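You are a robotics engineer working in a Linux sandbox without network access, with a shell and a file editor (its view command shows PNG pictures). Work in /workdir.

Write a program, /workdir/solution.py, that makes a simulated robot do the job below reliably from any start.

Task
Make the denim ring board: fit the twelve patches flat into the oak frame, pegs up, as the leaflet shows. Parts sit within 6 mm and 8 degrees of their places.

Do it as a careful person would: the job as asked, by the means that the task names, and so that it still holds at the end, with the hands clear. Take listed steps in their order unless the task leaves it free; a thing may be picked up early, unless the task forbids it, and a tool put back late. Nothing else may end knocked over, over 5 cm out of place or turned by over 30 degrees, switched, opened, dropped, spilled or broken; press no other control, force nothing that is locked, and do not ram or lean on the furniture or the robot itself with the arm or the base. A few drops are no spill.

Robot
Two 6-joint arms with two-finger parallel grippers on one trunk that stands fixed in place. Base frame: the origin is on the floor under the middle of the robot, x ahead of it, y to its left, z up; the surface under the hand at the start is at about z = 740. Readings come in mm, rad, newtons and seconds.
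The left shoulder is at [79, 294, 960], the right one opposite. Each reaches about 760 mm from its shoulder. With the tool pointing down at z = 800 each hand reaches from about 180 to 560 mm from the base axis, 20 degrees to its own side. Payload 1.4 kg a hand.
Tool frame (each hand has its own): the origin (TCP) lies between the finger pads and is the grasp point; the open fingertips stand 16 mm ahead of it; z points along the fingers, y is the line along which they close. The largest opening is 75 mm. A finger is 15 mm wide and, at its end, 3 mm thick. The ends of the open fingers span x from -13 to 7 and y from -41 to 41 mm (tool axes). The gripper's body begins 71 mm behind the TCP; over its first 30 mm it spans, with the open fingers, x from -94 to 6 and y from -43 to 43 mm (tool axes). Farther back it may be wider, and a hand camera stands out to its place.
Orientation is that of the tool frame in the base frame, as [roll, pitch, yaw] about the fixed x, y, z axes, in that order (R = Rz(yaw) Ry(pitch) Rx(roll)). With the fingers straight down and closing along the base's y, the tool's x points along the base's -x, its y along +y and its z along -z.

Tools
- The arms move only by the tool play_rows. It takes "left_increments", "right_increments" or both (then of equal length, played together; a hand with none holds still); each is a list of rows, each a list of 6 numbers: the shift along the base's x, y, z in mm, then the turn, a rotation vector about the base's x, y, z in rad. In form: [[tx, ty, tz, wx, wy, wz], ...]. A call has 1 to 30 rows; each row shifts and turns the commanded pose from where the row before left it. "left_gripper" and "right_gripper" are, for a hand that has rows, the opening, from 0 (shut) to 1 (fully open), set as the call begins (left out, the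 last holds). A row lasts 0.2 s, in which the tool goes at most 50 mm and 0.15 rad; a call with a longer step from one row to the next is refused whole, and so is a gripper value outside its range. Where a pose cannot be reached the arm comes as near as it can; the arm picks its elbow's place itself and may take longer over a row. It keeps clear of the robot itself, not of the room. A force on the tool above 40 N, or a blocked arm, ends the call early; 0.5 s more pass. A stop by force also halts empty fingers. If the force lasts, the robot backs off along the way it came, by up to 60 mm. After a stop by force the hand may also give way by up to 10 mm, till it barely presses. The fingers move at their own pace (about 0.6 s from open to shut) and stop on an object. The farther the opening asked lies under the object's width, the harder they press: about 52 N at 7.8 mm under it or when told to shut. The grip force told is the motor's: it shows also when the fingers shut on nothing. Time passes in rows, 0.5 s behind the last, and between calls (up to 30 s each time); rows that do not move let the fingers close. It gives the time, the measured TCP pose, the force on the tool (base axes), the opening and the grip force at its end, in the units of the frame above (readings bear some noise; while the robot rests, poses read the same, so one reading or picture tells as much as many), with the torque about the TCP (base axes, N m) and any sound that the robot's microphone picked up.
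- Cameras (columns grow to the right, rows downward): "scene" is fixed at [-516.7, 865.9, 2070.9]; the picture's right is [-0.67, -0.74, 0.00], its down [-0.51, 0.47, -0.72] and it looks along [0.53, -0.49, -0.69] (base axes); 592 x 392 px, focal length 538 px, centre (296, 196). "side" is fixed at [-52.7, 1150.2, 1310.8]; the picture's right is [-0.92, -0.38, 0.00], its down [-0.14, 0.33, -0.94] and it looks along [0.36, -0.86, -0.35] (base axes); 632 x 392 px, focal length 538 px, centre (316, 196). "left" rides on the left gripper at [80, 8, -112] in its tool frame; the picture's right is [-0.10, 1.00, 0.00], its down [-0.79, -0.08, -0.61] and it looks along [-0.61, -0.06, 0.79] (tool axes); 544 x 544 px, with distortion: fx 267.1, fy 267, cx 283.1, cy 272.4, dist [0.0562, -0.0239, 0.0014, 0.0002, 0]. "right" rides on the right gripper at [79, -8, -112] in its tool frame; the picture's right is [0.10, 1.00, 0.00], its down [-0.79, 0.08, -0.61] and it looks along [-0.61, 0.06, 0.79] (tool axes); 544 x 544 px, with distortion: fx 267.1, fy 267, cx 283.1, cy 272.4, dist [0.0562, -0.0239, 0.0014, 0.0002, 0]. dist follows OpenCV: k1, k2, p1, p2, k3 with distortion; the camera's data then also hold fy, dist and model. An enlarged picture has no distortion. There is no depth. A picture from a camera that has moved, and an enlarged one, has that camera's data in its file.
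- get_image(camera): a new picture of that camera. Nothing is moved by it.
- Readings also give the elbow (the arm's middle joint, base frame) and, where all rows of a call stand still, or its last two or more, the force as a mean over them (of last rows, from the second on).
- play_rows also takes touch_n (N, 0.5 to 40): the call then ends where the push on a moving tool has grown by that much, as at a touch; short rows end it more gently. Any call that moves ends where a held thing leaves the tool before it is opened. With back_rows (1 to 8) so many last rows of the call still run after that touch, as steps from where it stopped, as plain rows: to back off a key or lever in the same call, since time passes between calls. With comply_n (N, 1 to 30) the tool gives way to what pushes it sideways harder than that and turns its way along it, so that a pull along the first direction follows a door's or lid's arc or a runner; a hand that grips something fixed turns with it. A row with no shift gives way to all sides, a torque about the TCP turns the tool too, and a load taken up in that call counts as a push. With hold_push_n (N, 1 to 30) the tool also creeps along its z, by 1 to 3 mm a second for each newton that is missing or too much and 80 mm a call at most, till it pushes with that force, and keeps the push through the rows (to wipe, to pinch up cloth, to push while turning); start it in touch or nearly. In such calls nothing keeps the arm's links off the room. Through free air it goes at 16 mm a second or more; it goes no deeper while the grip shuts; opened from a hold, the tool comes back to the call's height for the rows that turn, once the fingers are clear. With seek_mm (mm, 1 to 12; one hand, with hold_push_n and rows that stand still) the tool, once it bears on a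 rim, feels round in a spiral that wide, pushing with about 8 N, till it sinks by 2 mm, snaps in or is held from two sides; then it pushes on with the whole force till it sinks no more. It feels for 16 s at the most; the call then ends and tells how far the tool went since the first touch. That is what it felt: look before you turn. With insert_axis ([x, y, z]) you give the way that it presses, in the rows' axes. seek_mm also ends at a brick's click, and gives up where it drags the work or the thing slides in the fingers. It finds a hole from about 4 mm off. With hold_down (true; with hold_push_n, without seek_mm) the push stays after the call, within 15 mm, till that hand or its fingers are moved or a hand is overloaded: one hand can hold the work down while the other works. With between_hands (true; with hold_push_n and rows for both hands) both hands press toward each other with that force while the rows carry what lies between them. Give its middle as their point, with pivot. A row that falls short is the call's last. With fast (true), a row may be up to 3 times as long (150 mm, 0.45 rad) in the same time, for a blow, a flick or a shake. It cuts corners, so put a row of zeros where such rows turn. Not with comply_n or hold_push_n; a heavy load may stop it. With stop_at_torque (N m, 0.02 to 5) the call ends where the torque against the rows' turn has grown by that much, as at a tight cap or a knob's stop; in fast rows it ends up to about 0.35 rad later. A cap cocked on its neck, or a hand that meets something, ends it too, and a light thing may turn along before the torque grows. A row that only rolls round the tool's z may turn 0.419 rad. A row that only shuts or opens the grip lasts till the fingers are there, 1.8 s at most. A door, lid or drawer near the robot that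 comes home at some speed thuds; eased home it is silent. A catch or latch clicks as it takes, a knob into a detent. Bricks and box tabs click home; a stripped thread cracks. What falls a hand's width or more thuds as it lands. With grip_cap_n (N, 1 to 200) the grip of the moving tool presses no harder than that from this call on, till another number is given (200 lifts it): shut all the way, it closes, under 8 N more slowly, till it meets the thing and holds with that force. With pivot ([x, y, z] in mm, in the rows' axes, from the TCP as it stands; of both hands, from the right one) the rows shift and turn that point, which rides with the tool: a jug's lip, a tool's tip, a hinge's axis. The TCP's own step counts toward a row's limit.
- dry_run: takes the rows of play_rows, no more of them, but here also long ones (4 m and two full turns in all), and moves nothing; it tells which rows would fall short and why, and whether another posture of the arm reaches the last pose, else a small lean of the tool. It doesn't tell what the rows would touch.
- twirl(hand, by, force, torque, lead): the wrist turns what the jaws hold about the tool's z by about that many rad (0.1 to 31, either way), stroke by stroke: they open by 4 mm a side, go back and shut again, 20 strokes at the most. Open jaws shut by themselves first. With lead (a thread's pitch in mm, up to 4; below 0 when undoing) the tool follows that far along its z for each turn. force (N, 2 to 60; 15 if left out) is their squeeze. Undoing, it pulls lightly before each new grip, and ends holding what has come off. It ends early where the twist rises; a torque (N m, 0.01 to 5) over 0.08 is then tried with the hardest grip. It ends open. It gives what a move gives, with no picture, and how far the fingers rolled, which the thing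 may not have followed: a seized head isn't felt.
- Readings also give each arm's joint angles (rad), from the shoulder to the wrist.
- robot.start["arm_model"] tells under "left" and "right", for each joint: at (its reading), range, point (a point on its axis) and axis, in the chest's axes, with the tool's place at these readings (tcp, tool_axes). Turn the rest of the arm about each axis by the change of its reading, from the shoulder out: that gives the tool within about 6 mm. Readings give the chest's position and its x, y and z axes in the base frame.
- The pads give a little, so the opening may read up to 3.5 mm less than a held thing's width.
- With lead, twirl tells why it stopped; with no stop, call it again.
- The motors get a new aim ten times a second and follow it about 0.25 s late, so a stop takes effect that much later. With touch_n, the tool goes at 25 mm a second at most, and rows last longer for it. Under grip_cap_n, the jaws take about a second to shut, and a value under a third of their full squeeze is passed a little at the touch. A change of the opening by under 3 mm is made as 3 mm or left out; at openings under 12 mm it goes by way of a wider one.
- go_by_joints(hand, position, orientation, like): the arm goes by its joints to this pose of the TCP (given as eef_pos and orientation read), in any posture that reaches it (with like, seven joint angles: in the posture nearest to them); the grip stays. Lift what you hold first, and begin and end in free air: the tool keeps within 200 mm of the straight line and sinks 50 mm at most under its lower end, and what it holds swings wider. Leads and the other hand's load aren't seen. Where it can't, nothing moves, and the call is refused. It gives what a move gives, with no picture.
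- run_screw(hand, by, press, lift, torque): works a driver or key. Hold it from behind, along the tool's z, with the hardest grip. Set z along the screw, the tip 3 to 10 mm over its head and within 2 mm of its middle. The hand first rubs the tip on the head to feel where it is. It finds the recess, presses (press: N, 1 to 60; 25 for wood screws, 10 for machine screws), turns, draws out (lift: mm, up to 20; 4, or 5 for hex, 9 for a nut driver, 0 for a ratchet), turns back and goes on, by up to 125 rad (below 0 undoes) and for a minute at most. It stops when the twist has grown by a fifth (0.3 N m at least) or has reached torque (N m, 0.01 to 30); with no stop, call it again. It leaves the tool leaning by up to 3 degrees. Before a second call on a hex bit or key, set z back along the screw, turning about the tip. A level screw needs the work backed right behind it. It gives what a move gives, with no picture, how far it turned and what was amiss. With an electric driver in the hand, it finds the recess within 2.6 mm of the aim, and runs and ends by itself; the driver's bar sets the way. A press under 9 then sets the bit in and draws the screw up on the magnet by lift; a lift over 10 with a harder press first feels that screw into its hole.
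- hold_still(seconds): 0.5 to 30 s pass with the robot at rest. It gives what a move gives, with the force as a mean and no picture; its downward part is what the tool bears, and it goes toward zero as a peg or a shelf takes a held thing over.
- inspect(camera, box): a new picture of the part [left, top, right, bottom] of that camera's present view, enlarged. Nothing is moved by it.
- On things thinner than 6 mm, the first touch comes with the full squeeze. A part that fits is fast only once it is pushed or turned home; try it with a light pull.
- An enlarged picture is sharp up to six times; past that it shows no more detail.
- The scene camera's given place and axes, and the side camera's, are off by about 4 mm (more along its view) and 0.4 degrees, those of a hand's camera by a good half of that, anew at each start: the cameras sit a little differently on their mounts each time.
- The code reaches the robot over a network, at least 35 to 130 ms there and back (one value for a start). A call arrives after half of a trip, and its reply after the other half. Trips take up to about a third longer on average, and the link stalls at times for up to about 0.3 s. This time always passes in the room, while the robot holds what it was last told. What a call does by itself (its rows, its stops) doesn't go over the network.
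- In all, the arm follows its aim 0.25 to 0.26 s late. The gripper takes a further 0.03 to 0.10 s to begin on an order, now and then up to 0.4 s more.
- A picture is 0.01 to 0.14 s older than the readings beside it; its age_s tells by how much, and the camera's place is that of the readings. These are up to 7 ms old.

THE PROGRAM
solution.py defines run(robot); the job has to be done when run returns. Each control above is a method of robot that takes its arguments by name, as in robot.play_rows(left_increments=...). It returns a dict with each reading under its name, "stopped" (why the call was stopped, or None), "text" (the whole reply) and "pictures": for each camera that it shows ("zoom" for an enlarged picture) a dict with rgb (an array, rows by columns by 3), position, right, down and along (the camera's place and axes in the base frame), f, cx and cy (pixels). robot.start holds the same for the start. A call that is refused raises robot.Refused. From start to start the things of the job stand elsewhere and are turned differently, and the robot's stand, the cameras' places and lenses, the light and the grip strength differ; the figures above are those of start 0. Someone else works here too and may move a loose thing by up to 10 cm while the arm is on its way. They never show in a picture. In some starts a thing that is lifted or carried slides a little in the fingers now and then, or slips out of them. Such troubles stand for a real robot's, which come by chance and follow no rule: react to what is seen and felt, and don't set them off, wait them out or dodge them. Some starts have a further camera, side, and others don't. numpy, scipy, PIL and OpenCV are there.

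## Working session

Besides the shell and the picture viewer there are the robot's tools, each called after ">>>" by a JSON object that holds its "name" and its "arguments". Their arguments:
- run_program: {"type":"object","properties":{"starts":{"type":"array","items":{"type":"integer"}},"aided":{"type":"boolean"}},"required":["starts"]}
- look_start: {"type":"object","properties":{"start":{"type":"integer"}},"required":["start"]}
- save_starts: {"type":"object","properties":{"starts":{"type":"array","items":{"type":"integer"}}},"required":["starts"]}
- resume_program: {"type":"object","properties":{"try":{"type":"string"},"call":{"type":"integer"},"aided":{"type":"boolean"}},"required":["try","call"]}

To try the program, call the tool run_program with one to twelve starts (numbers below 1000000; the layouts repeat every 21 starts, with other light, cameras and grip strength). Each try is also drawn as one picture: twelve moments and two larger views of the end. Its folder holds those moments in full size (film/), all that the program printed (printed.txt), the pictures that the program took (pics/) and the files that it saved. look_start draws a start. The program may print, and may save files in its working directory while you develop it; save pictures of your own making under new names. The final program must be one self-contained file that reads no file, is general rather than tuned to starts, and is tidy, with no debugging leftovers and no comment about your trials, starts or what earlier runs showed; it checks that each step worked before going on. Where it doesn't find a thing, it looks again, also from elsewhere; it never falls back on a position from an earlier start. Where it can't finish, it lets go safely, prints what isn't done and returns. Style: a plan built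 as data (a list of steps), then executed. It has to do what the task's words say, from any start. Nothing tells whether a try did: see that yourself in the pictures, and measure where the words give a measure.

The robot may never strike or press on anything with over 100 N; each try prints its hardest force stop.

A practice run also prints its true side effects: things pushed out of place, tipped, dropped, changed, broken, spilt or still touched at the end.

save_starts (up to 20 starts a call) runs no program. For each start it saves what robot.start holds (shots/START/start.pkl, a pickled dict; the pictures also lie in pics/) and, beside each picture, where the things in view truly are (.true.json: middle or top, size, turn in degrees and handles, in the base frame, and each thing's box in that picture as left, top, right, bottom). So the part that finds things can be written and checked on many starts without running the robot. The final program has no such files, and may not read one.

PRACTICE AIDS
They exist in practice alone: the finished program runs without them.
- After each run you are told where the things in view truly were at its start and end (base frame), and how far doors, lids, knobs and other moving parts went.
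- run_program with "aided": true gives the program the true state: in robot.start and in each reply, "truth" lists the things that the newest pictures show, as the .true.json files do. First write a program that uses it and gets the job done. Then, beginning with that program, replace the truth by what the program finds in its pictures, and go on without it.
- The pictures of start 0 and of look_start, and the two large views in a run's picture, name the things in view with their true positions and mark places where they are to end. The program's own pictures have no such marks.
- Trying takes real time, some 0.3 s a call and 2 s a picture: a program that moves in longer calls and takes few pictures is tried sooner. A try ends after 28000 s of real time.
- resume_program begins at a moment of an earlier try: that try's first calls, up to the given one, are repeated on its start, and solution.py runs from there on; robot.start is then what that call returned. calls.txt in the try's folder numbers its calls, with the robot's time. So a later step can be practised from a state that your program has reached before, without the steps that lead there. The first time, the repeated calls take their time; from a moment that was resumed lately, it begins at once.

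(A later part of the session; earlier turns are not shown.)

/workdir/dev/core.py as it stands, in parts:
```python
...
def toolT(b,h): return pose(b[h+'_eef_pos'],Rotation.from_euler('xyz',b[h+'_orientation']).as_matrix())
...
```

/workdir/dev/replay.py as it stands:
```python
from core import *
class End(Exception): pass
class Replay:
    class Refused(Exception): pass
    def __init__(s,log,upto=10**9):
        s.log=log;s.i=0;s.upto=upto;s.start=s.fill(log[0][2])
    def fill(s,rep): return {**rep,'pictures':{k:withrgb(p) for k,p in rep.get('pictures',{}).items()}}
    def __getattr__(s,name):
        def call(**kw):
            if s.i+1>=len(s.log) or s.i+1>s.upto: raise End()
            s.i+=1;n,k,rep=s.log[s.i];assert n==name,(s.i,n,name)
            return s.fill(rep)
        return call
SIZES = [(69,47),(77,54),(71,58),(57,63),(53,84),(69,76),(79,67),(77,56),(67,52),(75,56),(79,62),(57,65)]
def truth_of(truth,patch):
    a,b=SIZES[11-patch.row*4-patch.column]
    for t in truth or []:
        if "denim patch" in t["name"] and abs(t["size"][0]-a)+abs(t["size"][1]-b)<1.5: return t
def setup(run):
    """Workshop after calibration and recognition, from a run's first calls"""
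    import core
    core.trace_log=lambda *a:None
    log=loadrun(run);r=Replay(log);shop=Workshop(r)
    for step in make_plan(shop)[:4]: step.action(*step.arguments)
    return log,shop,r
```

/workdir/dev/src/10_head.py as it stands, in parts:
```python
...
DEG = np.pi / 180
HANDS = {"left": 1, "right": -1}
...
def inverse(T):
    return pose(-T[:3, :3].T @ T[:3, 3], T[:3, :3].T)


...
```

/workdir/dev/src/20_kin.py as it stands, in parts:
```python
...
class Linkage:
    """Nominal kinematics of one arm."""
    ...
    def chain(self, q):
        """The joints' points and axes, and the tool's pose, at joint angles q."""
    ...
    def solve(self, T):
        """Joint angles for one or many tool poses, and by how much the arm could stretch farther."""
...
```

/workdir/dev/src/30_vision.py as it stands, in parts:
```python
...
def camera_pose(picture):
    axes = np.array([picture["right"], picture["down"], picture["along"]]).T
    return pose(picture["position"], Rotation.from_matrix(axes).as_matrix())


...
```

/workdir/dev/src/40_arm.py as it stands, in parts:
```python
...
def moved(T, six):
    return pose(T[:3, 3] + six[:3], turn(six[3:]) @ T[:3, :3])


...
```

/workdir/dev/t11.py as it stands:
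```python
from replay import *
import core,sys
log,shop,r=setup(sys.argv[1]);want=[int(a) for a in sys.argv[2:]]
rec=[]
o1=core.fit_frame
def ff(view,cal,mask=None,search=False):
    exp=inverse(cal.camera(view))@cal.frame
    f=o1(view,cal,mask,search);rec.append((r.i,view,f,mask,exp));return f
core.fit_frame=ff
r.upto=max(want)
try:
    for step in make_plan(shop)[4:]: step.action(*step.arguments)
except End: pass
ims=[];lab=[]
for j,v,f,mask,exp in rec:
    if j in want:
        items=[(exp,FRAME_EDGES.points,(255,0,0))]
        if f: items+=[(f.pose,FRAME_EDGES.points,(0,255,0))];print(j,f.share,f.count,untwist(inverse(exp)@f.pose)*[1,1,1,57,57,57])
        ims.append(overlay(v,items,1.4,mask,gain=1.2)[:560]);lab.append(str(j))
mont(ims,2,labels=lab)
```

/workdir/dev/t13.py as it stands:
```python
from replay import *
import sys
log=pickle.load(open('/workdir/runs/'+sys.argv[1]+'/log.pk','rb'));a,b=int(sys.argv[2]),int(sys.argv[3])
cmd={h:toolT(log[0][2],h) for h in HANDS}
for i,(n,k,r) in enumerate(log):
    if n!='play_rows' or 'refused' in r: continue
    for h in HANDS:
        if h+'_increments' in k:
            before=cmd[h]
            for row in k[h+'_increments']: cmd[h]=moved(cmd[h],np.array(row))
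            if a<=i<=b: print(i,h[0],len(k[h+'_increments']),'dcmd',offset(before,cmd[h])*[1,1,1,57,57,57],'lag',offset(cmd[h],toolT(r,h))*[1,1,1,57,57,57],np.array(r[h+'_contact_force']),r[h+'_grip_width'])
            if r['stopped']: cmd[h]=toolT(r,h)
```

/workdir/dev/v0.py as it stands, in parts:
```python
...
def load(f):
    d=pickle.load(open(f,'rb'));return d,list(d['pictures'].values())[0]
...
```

>>> {"name": "run_program", "arguments": {"starts": [9], "aided": true}}

```text
start 9: the program ran to its end; ended at 733 s after 599 calls; force stops 0; side effects: none; picture: runs/013_start9/film.png
truly, at the start (base frame, mm): dark denim patch middle [251.0, -224.0, 758.0], turned -122.0 degrees; pale denim patch middle [520.0, 337.0, 758.0], turned 166.0 degrees; grey denim patch middle [579.0, -370.0, 758.0], turned -70.0 degrees; cream denim patch middle [648.0, 350.0, 758.0], turned 172.0 degrees; grey denim patch middle [671.0, 250.0, 758.0], turned 115.0 degrees; cream denim patch middle [406.0, -436.0, 758.0], turned -159.0 degrees; dark denim patch middle [491.0, 192.0, 758.0], turned 135.0 degrees; pale denim patch middle [501.0, -248.0, 758.0], turned 72.0 degrees; pale denim patch middle [657.0, -502.0, 758.0], turned -22.0 degrees; dark denim patch middle [501.0, 469.0, 758.0], turned -28.0 degrees; cream denim patch middle [717.0, -340.0, 758.0], turned 168.0 degrees; grey denim patch middle [315.0, 248.0, 758.0], turned -62.0 degrees; oak frame middle [510.0, -20.0, 749.0], turned -90.0 degrees
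truly, at the end (base frame, mm): dark denim patch middle [450.0, 61.0, 767.0], turned -90.0 degrees; pale denim patch middle [454.0, 3.0, 767.0], turned -90.0 degrees; grey denim patch middle [452.0, -56.0, 767.0], turned -90.0 degrees; cream denim patch middle [458.0, -105.0, 767.0], turned -90.0 degrees; grey denim patch middle [511.0, 70.0, 767.0], turned -90.0 degrees; cream denim patch middle [510.0, 24.0, 767.0], turned -90.0 degrees; dark denim patch middle [512.0, -35.0, 767.0], turned -90.0 degrees; pale denim patch middle [511.0, -95.0, 767.0], turned -90.0 degrees; pale denim patch middle [573.0, 63.0, 767.0], turned -90.0 degrees; dark denim patch middle [572.0, 8.0, 767.0], turned -90.0 degrees; cream denim patch middle [569.0, -54.0, 767.0], turned -90.0 degrees; grey denim patch middle [567.0, -104.0, 767.0], turned -90.0 degrees; red square mop pad middle [480.0, 595.0, 753.0], turned -100.0 degrees; teal square mop pad middle [477.0, 670.0, 753.0], turned -82.0 degrees; red square mop pad middle [555.0, 592.0, 753.0], turned -76.0 degrees; teal square mop pad middle [553.0, 668.0, 753.0], turned -85.0 degrees
373 trouble cream patch 3 of row 2 the patch keeps catching on an edge
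All twelve patches lie flat at their places.
calls 599 cpu 58
```

```bash
cd /workdir && cut -c1-130 runs/013_start9/trace.txt | grep -v "at peg" | awk 'NR>6' | head -150
```

```text
48 carry grey #0 cost 1.8 right hd 60 tilt 35 from [323.2 247.2 739.9 -60.0] to frame
55 way [-5.5 -5.0][0.8 1.2][6.2]
59 sight #0 [-7.4 -2.4 54.8][0.1 0.0 -0.5] TRUE[-9.0 -2.2 63.0 101.0 0.0 0.0]
62 sight #0 [-5.4 -4.6 20.3][0.5 0.2 -0.3] TRUE[-6.0 -5.2 28.0 66.0 0.0 1.0]
65 sight #0 [-5.2 -2.9 1.0][0.6 0.3 -0.3] TRUE[-6.0 -3.2 9.0 47.0 0.0 1.0]
68 sight #0 [-4.8 0.7 0.6][-0.2 0.9 0.5] TRUE[-5.0 1.8 9.0 47.0 1.0 1.0]
72 seat #0 [-4.5 1.5 0.0][-0.4 0.2 0.3] TRUE[-5.0 1.8 9.0 46.0 0.0 0.0]
72 carry pale #3 cost 6.7 right hd -5 tilt 43 from [660.1 -495.9 739.9 -20.0] to [360.0 180.0]
89 carry pale #3 cost 1.1 left hd 35 tilt 25 from [360.6 181.1 739.9 -5.2] to frame
95 way [5.5 -5.0][-0.8 1.2][6.2]
99 sight #3 [8.2 -3.6 50.9][-0.1 0.2 0.0] TRUE[8.0 -3.8 60.0 97.0 0.0 0.0]
102 sight #3 [5.4 -0.8 17.9][-0.0 -0.6 -0.1] TRUE[4.0 -2.8 28.0 65.0 0.0 0.0]
105 sight #3 [6.5 -5.2 17.5][0.0 -0.3 -0.2] TRUE[6.0 -7.8 27.0 65.0 0.0 0.0]
108 sight #3 [6.9 -5.1 -0.6][0.1 -0.4 -0.2] TRUE[5.0 -7.8 10.0 47.0 0.0 0.0]
111 sight #3 [2.6 3.2 -1.1][-0.2 -0.2 -0.3] TRUE[1.0 1.2 9.0 46.0 0.0 0.0]
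115 seat #3 [1.4 1.5 0.0][-0.1 -0.4 -0.3] TRUE[1.0 1.2 9.0 46.0 0.0 0.0]
115 carry dark #2 cost 1.0 left hd 30 tilt 30 from [505.4 474.3 739.9 -30.0] to frame
121 way [8.5 -5.0][0.2 1.0][6.2]
125 sight #2 [9.3 -5.4 53.0][-0.2 0.2 0.1] TRUE[9.3 -5.0 61.0 98.0 0.0 0.0]
128 sight #2 [10.0 -5.9 19.9][0.0 0.3 -0.3] TRUE[10.3 -5.0 28.0 65.0 0.0 0.0]
131 sight #2 [10.3 -6.1 1.1][0.0 0.1 -0.4] TRUE[10.3 -5.0 9.0 46.0 0.0 0.0]
134 sight #2 [8.3 -0.8 1.9][-0.5 -1.1 -0.9] TRUE[8.3 1.0 9.0 48.0 -1.0 1.0]
138 seat #2 [8.5 0.9 0.0][-0.2 -0.1 -1.0] TRUE[8.3 1.0 9.0 46.0 -1.0 0.0]
138 carry dark #2 cost 1.2 left hd -30 tilt 30 from [580.7 0.4 748.9 -90.7] to frame
148 sight #2 [8.9 -1.2 1.2][-0.5 0.2 -0.6] TRUE[8.3 0.0 9.0 46.0 -1.0 0.0]
151 sight #2 [2.9 -0.0 1.3][-0.7 -0.5 -0.7] TRUE[2.3 1.0 9.0 47.0 0.0 1.0]
155 seat #2 [0.2 -3.4 0.0][-0.5 -0.0 -0.7] TRUE[3.3 1.0 9.0 46.0 0.0 0.0]
155 carry cream #1 cost 7.6 right hd -5 tilt 49 from [726.0 -332.1 739.9 170.0] to [600.0 -260.0]
158 fit share 0.86 n 63
158 carry cream #1 cost 6.7 right hd -10 tilt 46 from [713.1 -347.4 745.6 166.9] to [600.0 -260.0]
173 carry cream #1 cost 1.1 right hd -20 tilt 30 from [601.2 -259.5 739.9 -148.0] to frame
179 way [-1.2 -12.0][-1.2 -4.2][1.7]
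183 sight #1 [-0.8 -9.6 50.4][0.0 0.1 0.1] TRUE[-1.3 -8.8 59.0 96.0 0.0 0.0]
186 sight #1 [-5.1 -15.3 20.8][-0.0 0.1 0.6] TRUE[-6.3 -13.8 29.0 66.0 1.0 0.0]
189 sight #1 [-1.8 -11.3 17.3][0.1 0.1 0.1] TRUE[-2.3 -9.8 25.0 63.0 0.0 0.0]
192 sight #1 [-1.1 -10.8 17.1][0.3 0.3 -0.2] TRUE[-2.3 -9.8 25.0 63.0 0.0 0.0]
195 sight #1 [-1.3 -14.1 15.0][-0.2 -0.3 -0.1] TRUE[-2.3 -12.8 23.0 61.0 0.0 0.0]
198 sight #1 [-1.3 -11.9 0.3][-0.1 -0.0 -0.1] TRUE[-2.3 -11.8 9.0 46.0 0.0 0.0]
201 sight #1 [-3.3 2.1 -0.3][0.3 0.5 0.1] TRUE[-4.3 1.2 9.0 46.0 0.0 0.0]
205 seat #1 [-3.4 0.6 0.0][0.0 0.2 0.1] TRUE[-4.3 1.2 9.0 46.0 0.0 0.0]
208 seat #0 [-4.8 0.7 0.0][-0.2 0.1 0.3] TRUE[-5.0 1.8 9.0 46.0 0.0 0.0]
209 seat #3 [-0.5 0.1 0.0][0.0 0.1 0.0] TRUE[0.0 1.2 9.0 46.0 0.0 0.0]
210 seat #2 [-1.7 1.0 0.0][0.1 0.1 -0.0] TRUE[-2.7 2.0 9.0 46.0 0.0 0.0]
211 seat #1 [-3.7 0.5 0.0][0.0 0.2 0.1] TRUE[-4.3 1.2 9.0 46.0 0.0 0.0]
211 carry pale #4 cost 3.6 right hd -95 tilt 15 from [511.5 -242.1 739.9 75.0] to frame
216 way [-5.5 -4.2][0.5 1.5][6.2]
220 sight #4 [-5.1 -1.0 46.9][-0.2 -0.3 0.2] TRUE[-6.0 0.1 54.0 92.0 0.0 0.0]
223 sight #4 [-7.1 -5.9 19.6][-0.1 0.0 0.3] TRUE[-8.0 -4.9 27.0 65.0 0.0 0.0]
226 sight #4 [-6.4 -4.7 1.5][0.3 0.1 0.3] TRUE[-8.0 -3.9 9.0 47.0 0.0 0.0]
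229 sight #4 [-3.6 1.6 2.0][-0.1 0.7 0.6] TRUE[-5.0 3.1 9.0 48.0 1.0 1.0]
233 seat #4 [-4.4 1.4 0.0][-0.0 -0.1 0.6] TRUE[-5.0 3.1 9.0 46.0 1.0 0.0]
233 carry grey #7 cost 3.9 left hd -20 tilt 35 from [676.0 248.6 739.9 115.0] to [600.0 260.0]
247 carry grey #7 cost 1.1 left hd -45 tilt 20 from [601.0 258.7 739.9 -169.9] to frame
254 way [5.5 -5.2][-0.5 1.5][6.2]
258 sight #7 [6.4 -3.1 50.4][0.1 -0.5 -0.3] TRUE[6.0 -1.8 59.0 96.0 0.0 1.0]
261 sight #7 [6.1 -5.0 19.6][0.0 -0.1 0.1] TRUE[6.0 -3.8 28.0 65.0 0.0 0.0]
264 sight #7 [5.8 -6.0 0.4][-0.0 -0.1 0.0] TRUE[6.0 -4.8 9.0 46.0 0.0 0.0]
267 sight #7 [4.2 1.5 0.7][-0.3 -0.3 -0.2] TRUE[4.0 2.2 9.0 47.0 0.0 0.0]
271 seat #7 [4.4 1.9 0.0][-0.1 0.0 -0.2] TRUE[4.0 2.2 9.0 46.0 0.0 0.0]
271 carry dark #5 cost 4.3 left hd -115 tilt 30 from [501.2 193.6 739.9 135.0] to frame
277 way [-11.2 -3.8][-3.2 1.8][6.1]
281 sight #5 [-8.7 0.9 52.2][-0.6 -0.5 -0.7] TRUE[-9.3 2.0 60.0 98.0 -1.0 1.0]
284 sight #5 [-10.3 -4.9 19.7][-0.2 0.4 -0.0] TRUE[-10.3 -3.0 28.0 65.0 0.0 0.0]
287 sight #5 [-9.5 -4.4 0.9][-0.0 0.1 -0.0] TRUE[-10.3 -3.0 9.0 46.0 0.0 0.0]
290 sight #5 [-4.3 1.8 1.3][0.0 1.0 0.1] TRUE[-5.3 3.0 9.0 47.0 0.0 1.0]
294 seat #5 [-4.7 2.7 0.0][-0.1 0.1 0.1] TRUE[-5.3 3.0 9.0 46.0 0.0 0.0]
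294 carry dark #5 cost 0.3 right hd 30 tilt 20 from [520.6 -27.7 748.9 -89.6] to frame
303 sight #5 [-5.3 1.2 0.8][-0.2 0.1 -0.0] TRUE[-6.3 3.0 9.0 46.0 0.0 0.0]
306 sight #5 [-3.6 1.6 1.4][-0.8 0.6 0.3] TRUE[-4.3 3.0 9.0 47.0 0.0 1.0]
310 seat #5 [-4.1 2.4 0.0][-0.1 -0.1 0.3] TRUE[-4.3 3.0 9.0 46.0 0.0 0.0]
310 carry cream #6 cost 0.5 right hd -30 tilt 25 from [411.5 -427.9 739.9 -160.0] to frame
317 way [0.2 -12.0][0.2 -4.2][0.1]
321 sight #6 [6.2 -15.9 53.3][-0.7 0.2 -0.7] TRUE[3.3 -14.4 59.0 97.0 -1.0 0.0]
324 sight #6 [-5.3 -12.3 18.1][0.2 0.2 0.6] TRUE[-7.7 -11.4 24.0 63.0 1.0 1.0]
327 sight #6 [0.3 -11.1 17.5][0.1 0.4 -0.2] TRUE[-1.7 -9.4 24.0 62.0 0.0 1.0]
330 sight #6 [3.0 -13.2 14.8][-0.3 -0.2 -0.2] TRUE[0.3 -11.4 21.0 59.0 0.0 1.0]
333 sight #6 [-0.3 -10.8 17.7][-0.1 -0.2 0.2] TRUE[-2.7 -9.4 24.0 62.0 0.0 1.0]
336 sight #6 [-2.4 -8.7 11.1][0.6 0.6 0.3] TRUE[-4.7 -7.4 17.0 56.0 0.0 1.0]
339 sight #6 [0.5 -12.8 17.2][-0.8 -0.4 0.3] TRUE[-2.7 -11.4 24.0 61.0 0.0 0.0]
342 sight #6 [-0.5 -10.9 26.1][0.7 0.5 -0.2] TRUE[-2.7 -9.4 32.0 71.0 0.0 1.0]
345 sight #6 [-0.9 -10.2 18.1][0.1 0.0 -0.1] TRUE[-3.7 -8.4 25.0 63.0 0.0 1.0]
348 sight #6 [1.3 -13.2 17.8][0.0 0.1 -0.1] TRUE[-1.7 -11.4 24.0 62.0 0.0 1.0]
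351 sight #6 [-0.5 -12.5 18.2][0.1 -0.1 0.4] TRUE[-3.7 -11.4 25.0 63.0 0.0 1.0]
354 sight #6 [-1.7 -11.1 11.1][0.4 0.4 0.5] TRUE[-4.7 -9.4 17.0 56.0 1.0 1.0]
357 sight #6 [1.0 -14.9 16.9][-0.9 -0.4 0.5] TRUE[-1.7 -13.4 24.0 61.0 1.0 0.0]
360 sight #6 [-2.0 -9.8 25.2][0.7 0.3 -0.3] TRUE[-4.7 -8.4 31.0 70.0 0.0 1.0]
363 sight #6 [1.6 -12.3 19.3][0.3 0.0 0.1] TRUE[-1.7 -11.4 25.0 64.0 0.0 1.0]
366 sight #6 [1.3 -11.9 16.4][0.1 -0.1 0.1] TRUE[-1.7 -10.4 23.0 61.0 0.0 1.0]
369 sight #6 [-0.8 -11.0 15.0][-0.2 -0.1 -0.1] TRUE[-3.7 -9.4 22.0 59.0 0.0 1.0]
372 sight #6 [-3.0 -8.6 10.6][0.3 0.9 0.1] TRUE[-5.7 -7.4 17.0 56.0 0.0 1.0]
373 trouble cream patch 3 of row 2 the patch keeps catching on an edge
375 carry cream #6 cost 0.1 left hd -25 tilt 20 from [502.3 29.5 759.6 -89.6] to frame
385 sight #6 [-0.7 -12.6 1.4][-0.3 -0.2 -0.1] TRUE[-0.7 -11.4 9.0 46.0 0.0 0.0]
388 sight #6 [-1.1 -1.2 1.5][-0.3 -0.2 -0.2] TRUE[-0.7 0.6 9.0 47.0 0.0 0.0]
392 seat #6 [-0.5 -0.2 0.0][-0.3 -0.2 -0.1] TRUE[-0.7 0.6 9.0 46.0 0.0 0.0]
395 seat #0 [-3.0 2.2 3.0][0.2 -0.2 0.3] TRUE[-4.0 1.8 9.0 46.0 0.0 0.0]
396 seat #3 [1.1 4.1 0.0][0.3 -0.3 -0.0] TRUE[0.0 1.2 9.0 46.0 0.0 0.0]
397 seat #2 [0.1 4.4 0.0][0.3 -0.2 0.0] TRUE[-1.7 2.0 9.0 46.0 0.0 0.0]
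398 seat #1 [0.4 4.4 0.0][0.3 -0.2 0.2] TRUE[-2.3 1.2 9.0 46.0 0.0 0.0]
399 seat #4 [-1.8 2.8 2.7][0.4 -0.1 0.2] TRUE[-3.0 2.1 9.0 46.0 0.0 0.0]
400 seat #7 [2.5 4.6 0.0][-0.2 0.0 0.0] TRUE[1.0 3.2 9.0 46.0 0.0 0.0]
401 seat #5 [1.6 4.9 0.0][0.3 -0.1 0.2] TRUE[-1.3 3.0 9.0 46.0 0.0 0.0]
402 seat #6 [0.9 2.0 0.0][-0.0 -0.5 -0.1] TRUE[-0.7 0.6 9.0 46.0 0.0 0.0]
402 carry grey #7 cost 0.0 left hd -25 tilt 15 from [520.7 74.2 748.9 -89.7] to frame
412 sight #7 [0.5 1.2 2.3][-0.7 -0.9 -0.4] TRUE[1.0 2.2 9.0 47.0 0.0 1.0]
415 sight #7 [0.2 1.6 2.0][-0.8 -0.7 -0.1] TRUE[-0.0 3.2 9.0 47.0 0.0 1.0]
419 seat #7 [0.4 2.0 0.0][-0.8 0.0 -0.2] TRUE[-0.0 3.2 9.0 46.0 0.0 0.0]
422 seat #0 [-3.1 1.7 0.0][-0.1 0.1 0.2] TRUE[-4.0 1.8 9.0 46.0 0.0 0.0]
423 seat #3 [-0.8 1.9 0.0][-0.0 0.0 0.0] TRUE[0.0 1.2 9.0 46.0 0.0 0.0]
424 seat #2 [-1.9 1.9 0.0][-0.0 0.1 0.0] TRUE[-1.7 2.0 9.0 46.0 0.0 0.0]
425 seat #1 [-1.9 1.8 0.0][0.0 -0.0 0.1] TRUE[-2.3 1.2 9.0 46.0 0.0 0.0]
426 seat #4 [-2.0 1.8 0.0][0.1 0.2 0.2] TRUE[-3.0 2.1 9.0 46.0 0.0 0.0]
427 seat #7 [-0.1 2.7 0.0][-0.6 0.3 0.2] TRUE[-0.0 3.2 9.0 46.0 0.0 0.0]
428 seat #5 [-0.4 2.6 0.0][-0.0 0.1 0.2] TRUE[-1.3 3.0 9.0 46.0 0.0 0.0]
429 seat #6 [-1.0 -0.1 0.0][-0.4 -0.2 -0.1] TRUE[-0.7 0.6 9.0 46.0 0.0 0.0]
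429 carry cream #8 cost 3.6 left hd 25 tilt 30 from [651.8 353.6 739.9 170.0] to [280.0 20.0]
444 carry cream #8 cost 0.8 right hd 105 tilt 15 from [278.7 20.4 739.9 39.9] to frame
451 way [-5.5 -3.5][0.5 3.2][6.2]
455 sight #8 [-7.3 -5.7 53.7][-8.1 -0.1 0.6] TRUE[-7.0 -1.9 56.0 101.0 1.0 8.0]
458 sight #8 [-6.7 -3.5 21.9][-7.7 0.1 -0.4] TRUE[-6.0 1.1 25.0 70.0 0.0 7.0]
461 sight #8 [-5.4 -4.3 6.9][-7.6 0.2 -0.4] TRUE[-5.0 0.1 10.0 55.0 0.0 7.0]
464 sight #8 [-2.6 2.8 1.2][-0.6 1.0 0.1] TRUE[-3.0 4.1 9.0 47.0 0.0 1.0]
468 seat #8 [-2.3 3.2 0.0][-0.2 -0.0 -0.0] TRUE[-3.0 4.1 9.0 46.0 0.0 0.0]
468 carry dark #11 cost 0.3 left hd -65 tilt 20 from [256.4 -217.2 739.9 -120.0] to frame
477 way [5.5 -4.2][-0.5 1.2][6.2]
481 sight #11 [7.5 -0.7 51.3][-7.7 0.4 -0.1] TRUE[8.1 3.3 55.0 98.0 0.0 8.0]
484 sight #11 [4.1 -1.8 24.2][-7.9 -0.0 0.1] TRUE[4.1 2.3 28.0 72.0 0.0 8.0]
487 sight #11 [6.1 -4.1 21.3][-8.1 -0.2 -0.2] TRUE[6.1 0.3 25.0 69.0 0.0 8.0]
490 sight #11 [6.2 -4.7 7.6][-8.3 -0.1 -0.2] TRUE[7.1 -0.7 11.0 55.0 0.0 8.0]
493 sight #11 [8.8 2.9 1.6][-0.1 -1.0 -1.1] TRUE[9.1 4.3 9.0 47.0 -1.0 1.0]
497 seat #11 [8.7 2.9 0.0][0.4 0.1 -1.0] TRUE[9.1 4.3 9.0 46.0 -1.0 0.0]
497 carry dark #11 cost 0.0 left hd -30 tilt 15 from [452.6 58.8 748.9 -90.7] to frame
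504 sight #11 [7.7 3.2 0.9][0.3 -0.0 -0.1] TRUE[8.1 5.3 9.0 46.0 0.0 0.0]
507 sight #11 [4.6 1.5 1.4][0.0 -0.5 -0.2] TRUE[5.1 3.3 9.0 47.0 0.0 1.0]
511 seat #11 [5.2 2.5 0.0][0.4 0.1 -0.2] TRUE[5.1 3.3 9.0 46.0 0.0 0.0]
511 carry dark #11 cost 0.0 left hd -30 tilt 15 from [452.3 62.3 748.9 -89.8] to frame
521 sight #11 [4.9 1.3 1.1][0.3 0.1 -0.2] TRUE[5.1 3.3 9.0 46.0 0.0 0.0]
524 sight #11 [0.4 2.1 2.9][0.3 0.1 -0.3] TRUE[1.1 4.3 11.0 48.0 0.0 0.0]
528 seat #11 [1.4 3.7 0.0][0.5 0.2 -0.1] TRUE[1.1 4.3 9.0 46.0 0.0 0.0]
528 carry pale #10 cost 1.7 left hd -70 tilt 15 from [522.4 340.7 739.9 165.0] to frame
535 way [9.0 -4.0][0.8 1.5][6.2]
539 sight #10 [8.7 -1.9 51.3][-8.3 0.1 0.3] TRUE[8.3 2.7 55.0 100.0 0.0 9.0]
542 sight #10 [8.8 -3.1 20.1][-8.2 0.1 0.3] TRUE[8.3 0.7 24.0 69.0 0.0 8.0]
545 sight #10 [10.6 -1.9 4.8][-7.8 -0.0 0.4] TRUE[9.3 1.7 9.0 54.0 0.0 8.0]
548 sight #10 [2.8 2.4 1.2][-0.1 -0.7 -0.5] TRUE[2.3 3.7 9.0 47.0 0.0 1.0]
552 seat #10 [2.6 3.0 0.0][0.6 -0.1 -0.5] TRUE[2.3 3.7 9.0 46.0 0.0 0.0]
552 carry grey #9 cost 0.5 right hd 15 tilt 20 from [581.8 -366.6 739.9 -70.0] to frame
561 way [0.2 -12.0][0.2 -1.5][2.6]
565 sight #9 [2.4 -14.2 49.3][-7.9 0.3 0.2] TRUE[1.7 -10.2 53.0 98.0 0.0 8.0]
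568 sight #9 [-2.2 -11.0 24.6][-8.0 0.2 0.1] TRUE[-2.3 -7.2 28.0 73.0 0.0 8.0]
```

View /workdir/runs/013_start9/film.png

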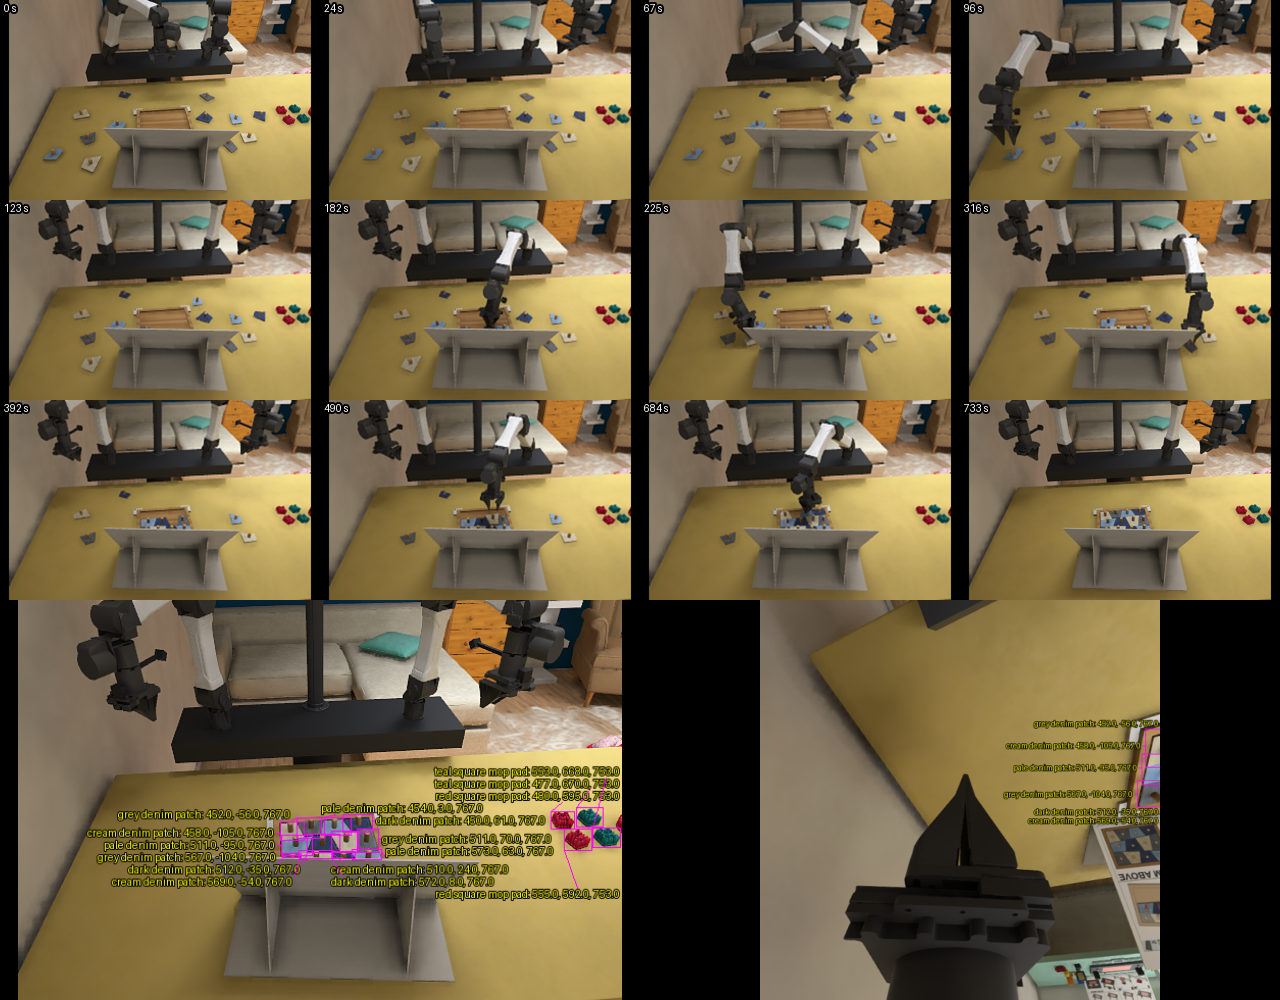

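```bash
cd /workdir/dev && python3 t13.py 013_start9 60 70; python3 t13.py 013_start9 129 150; python3 t13.py 013_start9 488 523 | grep -v " 1 dcmd"; grep -n "frame share\|fit share" ../runs/013_start9/trace.txt | tail -20;  python3 t11.py 013_start9 154 327 394 458
```

```text
60 r 12 dcmd [ -2.49  -1.93 -37.75  -0.03   0.12   0.46] lag [ 1.46  2.8   5.26 -0.14 -0.5  -0.39] [1.  0.2 1.3] 13.0
63 r 11 dcmd [  0.     0.   -20.93   0.     0.     0.  ] lag [ 3.36  2.9   6.88  0.   -0.55 -0.22] [-1.  -0.8  1.5] 13.0
66 r 23 dcmd [ 5.47 -6.23 -0.9  -0.34  0.6   0.27] lag [ 3.09  7.23  8.08  0.98 -0.46  0.31] [0.4 0.8 3.4] 13.0
69 r 1 dcmd [0. 0. 0. 0. 0. 0.] lag [ 3.39  6.43  7.38  0.63 -0.53  0.12] [0.8 1.3 1.3] 37.8
70 r 6 dcmd [ 3.09  6.43 59.95  0.63 -0.54  0.12] lag [ 0.4  -0.4  -5.17 -0.    0.01 -0.06] [ 3.7  1.  -1.5] 37.8
129 l 11 dcmd [  0.    0.  -20.7   0.    0.    0. ] lag [ 1.13 -3.34  4.23  0.16 -0.12  0.21] [ 1.7 -1.3  1.8] 12.7
132 l 27 dcmd [ 8.05 10.66 -1.14 -0.1   0.01  0.39] lag [ 0.08 -9.4   6.18 -0.8   0.27 -0.7 ] [ 1.6 -2.8  3.1] 12.7
135 l 1 dcmd [0. 0. 0. 0. 0. 0.] lag [-0.52 -7.5   3.08 -0.56  0.2  -0.66] [ 4.  -1.8  0.9] 37.8
136 l 5 dcmd [-0.24 -7.22 54.18 -0.56  0.2  -0.66] lag [ 0.72 -1.18 -7.71  0.42  0.36  0.06] [-1.8  0.8 -0.3] 37.8
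139 l 1 dcmd [ 0.06 -5.05  4.89  0.55  0.27  2.68] lag [ 3.36 -1.82  0.81 -0.14 -0.22 -0.14] [ 1.6 -1.5 -0.3] 37.8
141 l 6 dcmd [ -1.72  -1.23 -49.17   0.18   0.05   0.  ] lag [ 2.78 -0.59  2.88 -0.29 -0.1  -0.11] [-8.   4.1  2. ] 37.8
142 l 3 dcmd [-2.21  0.52 -5.45  0.23  0.07  0.09] lag [ 2.69 -1.81  2.33 -0.15  0.03  0.06] [-7.1  4.7  0.9] 37.8
143 l 1 dcmd [-0.41  1.01 -0.7  -0.07 -0.07 -0.12] lag [ 2.99 -3.02  3.23 -0.02  0.    0.24] [-1.9  1.   0.1] 37.8
144 l 1 dcmd [-0.33  1.16 -0.86 -0.12  0.01 -0.17] lag [ 2.52 -2.88 -0.51 -0.01 -0.01  0.07] [10.8 -6.4 -1.3] 37.8
145 l 2 dcmd [ 0.3   0.11  2.81 -0.03  0.    0.11] lag [ 1.12 -2.39 -3.72  0.16  0.05  0.07] [ 4.1 -2.  -0.9] 37.8
146 l 1 dcmd [0. 0. 0. 0. 0. 0.] lag [ 0.02 -2.19 -3.82  0.24  0.2   0.13] [ 2.5 -0.6 -0.3] 13.0
149 l 24 dcmd [ 2.87  9.14 -1.25 -0.18 -0.47  0.64] lag [-1.05 -4.23 -1.86 -0.17  0.83 -0.41] [10.3 -5.2 -0.6] 13.0
488 l 10 dcmd [  0.     0.   -18.79   0.     0.     0.  ] lag [ 5.46 -2.7   6.22  0.11 -0.16 -0.23] [0.7 0.2 4.4] 12.4
491 l 28 dcmd [ 2.06  7.2  -7.88  0.13 -8.26  0.24] lag [  7.6  -10.4    8.01  -1.16  -0.63  -0.58] [ 0.2 -0.4  4.4] 12.4
495 l 5 dcmd [ 7.24 -8.56 57.54 -1.09 -0.5  -0.47] lag [ 1.85 -1.53 -5.53  0.41  0.5  -0.24] [-0.8 -0.2 -1. ] 38.4
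498 l 2 dcmd [ 0.01 -4.16 -0.1   4.1   4.52  2.96] lag [ 5.04 -1.48 -0.64 -0.15 -0.16 -0.08] [-9.   3.4 -0.9] 38.4
500 l 6 dcmd [  0.4    0.26 -48.61  -0.02   0.24  -0.  ] lag [ 6.14 -3.14  1.87 -0.13 -0.4  -0.07] [0.  0.2 0.2] 38.4
501 l 4 dcmd [-4.92  2.54 -4.64  0.1   0.31  0.06] lag [ 6.06 -3.28 -0.09  0.12 -0.25 -0.1 ] [ 0.9 -0.7  0.2] 38.4
505 l 22 dcmd [-0.84  8.72 -0.92  0.    0.31  0.08] lag [ 5.7  -6.8   0.63 -0.32 -0.2  -0.33] [ 1.  -1.9  2.2] 12.7
509 l 5 dcmd [ 5.08 -5.83 51.72 -0.14  0.14 -0.33] lag [ 1.22 -2.17 -7.88  0.44  0.62 -0.2 ] [ 1.8 -0.1 -1.5] 37.8
514 l 6 dcmd [ -1.49  -0.34 -47.31   0.02   0.02   0.  ] lag [ 4.9  -3.2   1.34 -0.33 -0.03 -0.41] [ 2.8 -1.7  0. ] 37.8
515 l 4 dcmd [-3.94  2.61 -4.21  0.26  0.01  0.33] lag [ 5.75 -4.31 -0.56 -0.35 -0.16 -0.49] [ 0.8 -0.7  0.8] 37.8
516 l 2 dcmd [-1.48  1.35  0.59  0.07  0.12  0.13] lag [ 5.82 -3.96 -2.85 -0.01 -0.11 -0.2 ] [ 4.2 -2.1 -0.8] 37.8
518 l 2 dcmd [-0.19 -1.12  2.2  -0.25 -0.11 -0.24] lag [ 5.37 -2.33 -6.14  0.27  0.19  0.06] [ 2.1 -0.9 -0.9] 37.8
522 l 21 dcmd [ 1.09  5.92 -1.06 -0.07  0.31  0.16] lag [ 4.28 -3.06 -3.58  0.52  0.23 -0.22] [ 1.7 -0.9 -1.1] 12.7
3:37 frame share 0.00 n 0
4:37 frame share 0.00 n 0
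5:48 frame share 0.00 n 0
6:48 frame share 0.00 n 0
40:158 fit share 0.86 n 63
154 0.9772689212864709 255.6835482902476 [ 2.08  0.85  2.5   0.31 -0.08 -0.03]
327 0.941495129562947 246.39828321005797 [-2.26  1.83 -1.36  0.33 -0.02  0.13]
394 0.9764280143609908 338.73920122586594 [-0.5  -1.93 -1.56 -0.5   0.08 -0.27]
458 0.9944222887379621 241.21333440680854 [-0.02  0.65 -0.18  0.03  0.24  0.02]
```

View /workdir/tmp/m.png

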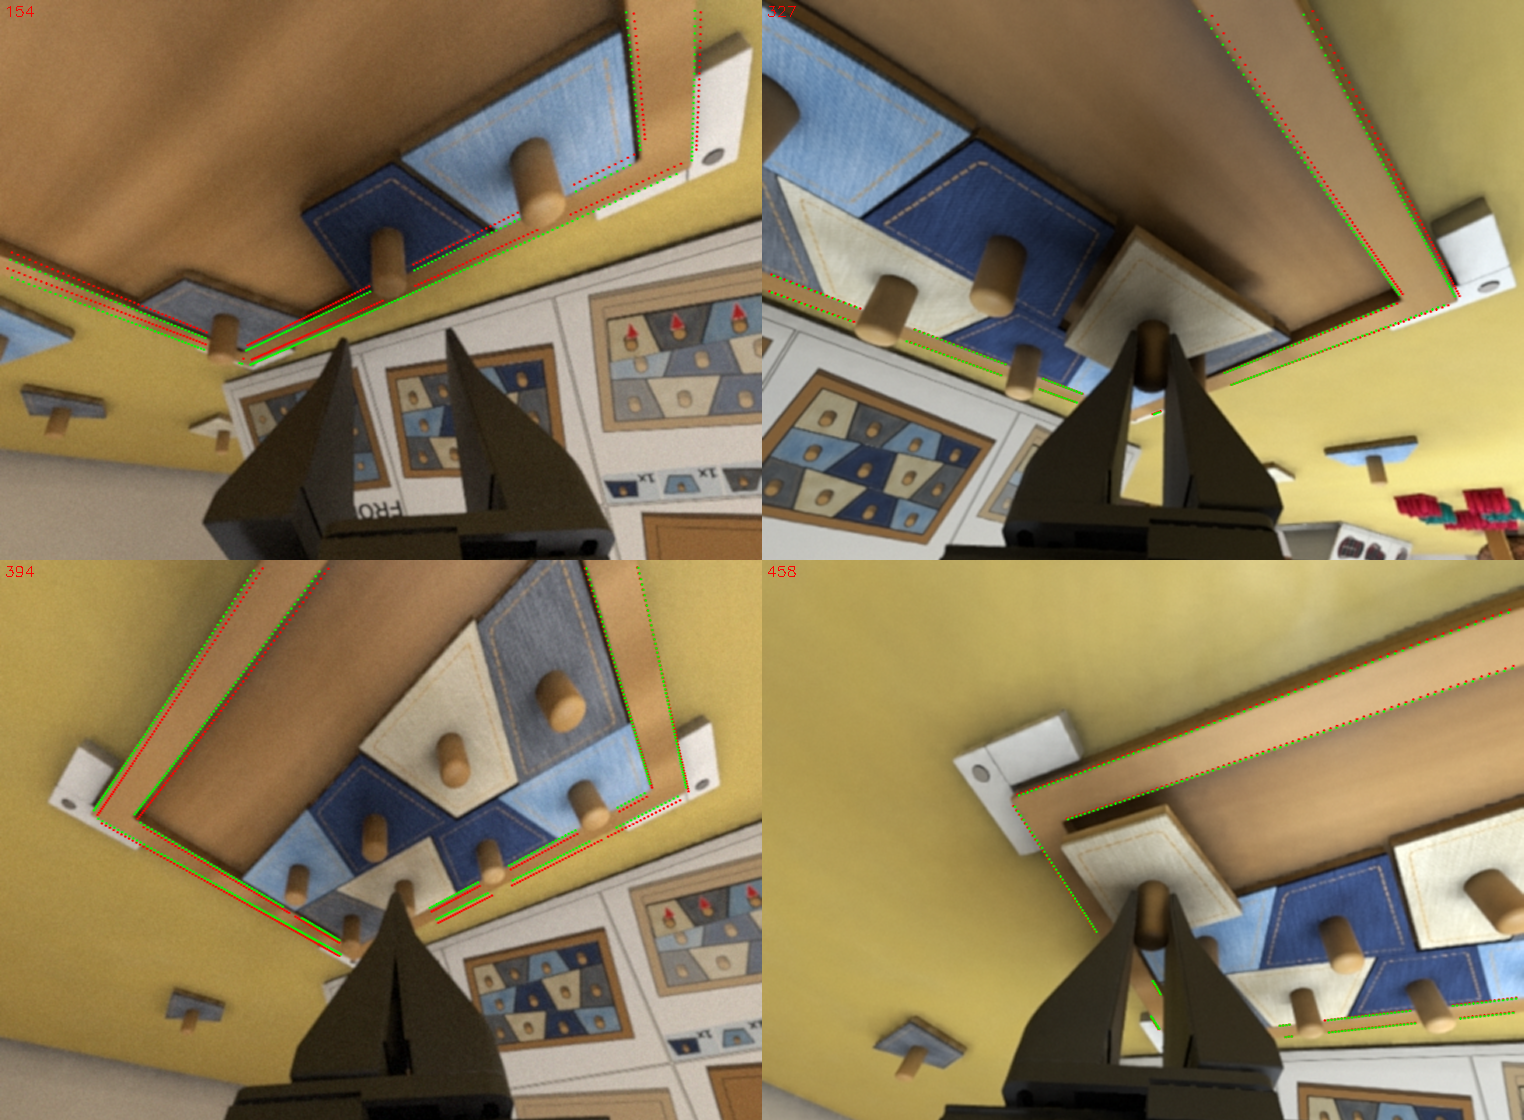

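```bash
cd /workdir/dev && cat > t25.py <<'E'
from replay import *
import sys
log=pickle.load(open('/workdir/runs/'+sys.argv[1]+'/log.pk','rb'))
L={h:Linkage(h,log[0][2]) for h in HANDS}
cmd={h:toolT(log[0][2],h) for h in HANDS};D={h:[] for h in HANDS}
mount={h:inverse(toolT(log[0][2],h))@camera_pose(log[0][2]['pictures'][h]) for h in HANDS}
last=None;creep=[]
for i,(n,k,r) in enumerate(log):
    if n in('get_image','inspect'):
        h=k['camera'];p=list(r['pictures'].values())[0];T=camera_pose(p)@inverse(mount[h])
        d=np.linalg.norm((T-last)[:3,3]);creep.append((i,log[i-1][0]=='play_rows',d,p.get('age_s')));last=T
    if n!='play_rows' or 'refused' in r: continue
    for h in HANDS:
        if h+'_increments' in k:
            for row in k[h+'_increments']: cmd[h]=moved(cmd[h],np.array(row))
            T=last=toolT(r,h);q=L[h].solve(T)[0];qc=L[h].solve(cmd[h])[0];P,A,_=L[h].chain(q)
            F=np.array(r[h+'_contact_force']);M=np.array(r[h+'_ft_torque'])
            tau=np.cross(A,(T[:3,3]-P)/1000)@F+A@M
            if np.linalg.norm((cmd[h]-T)[:3,3])<15: D[h].append(np.r_[qc-q,-tau,i])
            if r['stopped'] or np.linalg.norm((cmd[h]-T)[:3,3])>15: cmd[h]=T
for h in D:
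    d=np.array(D[h]);print(h,len(d))
    for j in range(6):
        c=np.polyfit(d[:,j],d[:,6+j],1);print(j,'K %.1f Nm/rad off %.2f corr %.2f'%(*c,np.corrcoef(d[:,j],d[:,6+j])[0,1]),'lag deg pct',np.percentile(d[:,j],[2,10,50,90,98])/DEG,'tau',np.percentile(d[:,6+j],[2,10,50,90,98]))
c=np.array(creep,float)
for f in(1,0): print(f,np.percentile(c[c[:,1]==f,2],[50,80,90,97,100]))
print([(int(a[0]),int(a[1]),round(a[2],1),a[3]) for a in c if a[2]>.6])
print(log[154][2].keys())
E
python3 t25.py 013_start9
```

```text
left 167
0 K 13.1 Nm/rad off 0.01 corr 0.22 lag deg pct [-0.72 -0.45 -0.13  0.19  0.49] tau [-0.77 -0.39 -0.02  0.39  0.53]
1 K -4.1 Nm/rad off -0.07 corr -0.07 lag deg pct [-2.73 -2.33 -0.81  0.17  0.67] tau [-1.98 -1.49  0.09  1.14  1.76]
2 K 10.9 Nm/rad off -0.38 corr 0.18 lag deg pct [-0.79 -0.12  1.47  3.81  4.89] tau [-3.24 -2.65  0.28  1.88  2.83]
3 K -10.6 Nm/rad off -0.20 corr -0.13 lag deg pct [-2.66 -1.96 -0.62  0.27  1.  ] tau [-2.97 -2.25  0.14  1.57  2.37]
4 K 0.3 Nm/rad off 0.01 corr 0.02 lag deg pct [-0.67 -0.46 -0.05  0.39  0.69] tau [-0.17 -0.13  0.01  0.15  0.23]
5 K 4.2 Nm/rad off 0.01 corr 0.19 lag deg pct [-0.8  -0.49 -0.13  0.28  0.57] tau [-0.27 -0.11 -0.    0.12  0.35]
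right 153
0 K 11.1 Nm/rad off -0.01 corr 0.13 lag deg pct [-0.43 -0.36 -0.13  0.08  0.39] tau [-0.61 -0.38 -0.04  0.3   0.62]
1 K 21.0 Nm/rad off -0.08 corr 0.21 lag deg pct [-1.74 -1.1  -0.25  0.49  1.03] tau [-2.27 -1.77 -0.03  0.96  2.01]
2 K 12.3 Nm/rad off -0.67 corr 0.12 lag deg pct [-1.76 -0.81  0.32  1.46  2.27] tau [-3.63 -3.07 -0.43  1.39  2.49]
3 K 10.6 Nm/rad off -0.56 corr 0.09 lag deg pct [-1.12 -0.66  0.07  0.91  1.54] tau [-2.96 -2.53 -0.26  0.75  1.98]
4 K 1.4 Nm/rad off 0.02 corr 0.06 lag deg pct [-0.67 -0.43 -0.15  0.16  0.58] tau [-0.21 -0.13  0.01  0.15  0.23]
5 K 5.6 Nm/rad off 0.01 corr 0.17 lag deg pct [-0.52 -0.4  -0.15  0.1   0.39] tau [-0.29 -0.1  -0.    0.11  0.31]
1 [0.42 0.57 0.67 0.98 1.16]
0 [0.02 0.23 0.59 0.94 1.66]
[(6, 1, np.float64(0.6), np.float64(0.135)), (17, 1, np.float64(1.1), np.float64(0.123)), (19, 1, np.float64(0.9), np.float64(0.126)), (31, 1, np.float64(0.9), np.float64(0.138)), (42, 1, np.float64(0.6), np.float64(0.141)), (48, 1, np.float64(0.8), np.float64(0.121)), (51, 1, np.float64(0.7), np.float64(0.126)), (58, 1, np.float64(1.2), np.float64(0.129)), (59, 0, np.float64(1.7), np.float64(0.119)), (61, 1, np.float64(0.7), np.float64(0.117)), (117, 1, np.float64(1.0), np.float64(0.118)), (140, 1, np.float64(0.6), np.float64(0.129)), (150, 1, np.float64(0.9), np.float64(0.132)), (155, 0, np.float64(0.7), np.float64(0.111)), (182, 1, np.float64(0.7), np.float64(0.134)), (260, 1, np.float64(1.2), np.float64(0.119)), (261, 0, np.float64(1.1), np.float64(0.12)), (270, 1, np.float64(0.9), np.float64(0.132)), (290, 0, np.float64(0.7), np.float64(0.129)), (294, 0, np.float64(0.7), np.float64(0.12)), (297, 1, np.float64(0.6), np.float64(0.109)), (323, 1, np.float64(0.6), np.float64(0.11)), (326, 1, np.float64(0.7), np.float64(0.122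)), (327, 0, np.float64(0.7), np.float64(0.122)), (329, 1, np.float64(0.6), np.float64(0.138)), (356, 1, np.float64(1.0), np.float64(0.111)), (357, 0, np.float64(0.8), np.float64(0.125)), (418, 1, np.float64(0.7), np.float64(0.112)), (419, 0, np.float64(0.6), np.float64(0.12)), (422, 0, np.float64(1.2), np.float64(0.122)), (454, 1, np.float64(0.7), np.float64(0.122)), (460, 1, np.float64(0.7), np.float64(0.124)), (467, 1, np.float64(0.6), np.float64(0.107)), (497, 0, np.float64(0.9), np.float64(0.115)), (528, 0, np.float64(0.7), np.float64(0.139)), (552, 0, np.float64(1.3), np.float64(0.126)), (555, 1, np.float64(0.6), np.float64(0.109)), (565, 0, np.float64(0.8), np.float64(0.131)), (567, 1, np.float64(0.7), np.float64(0.113)), (583, 1, np.float64(0.6), np.float64(0.138))]
dict_keys(['stopped', 'text', 'taken', 'truth', 'pictures'])
```

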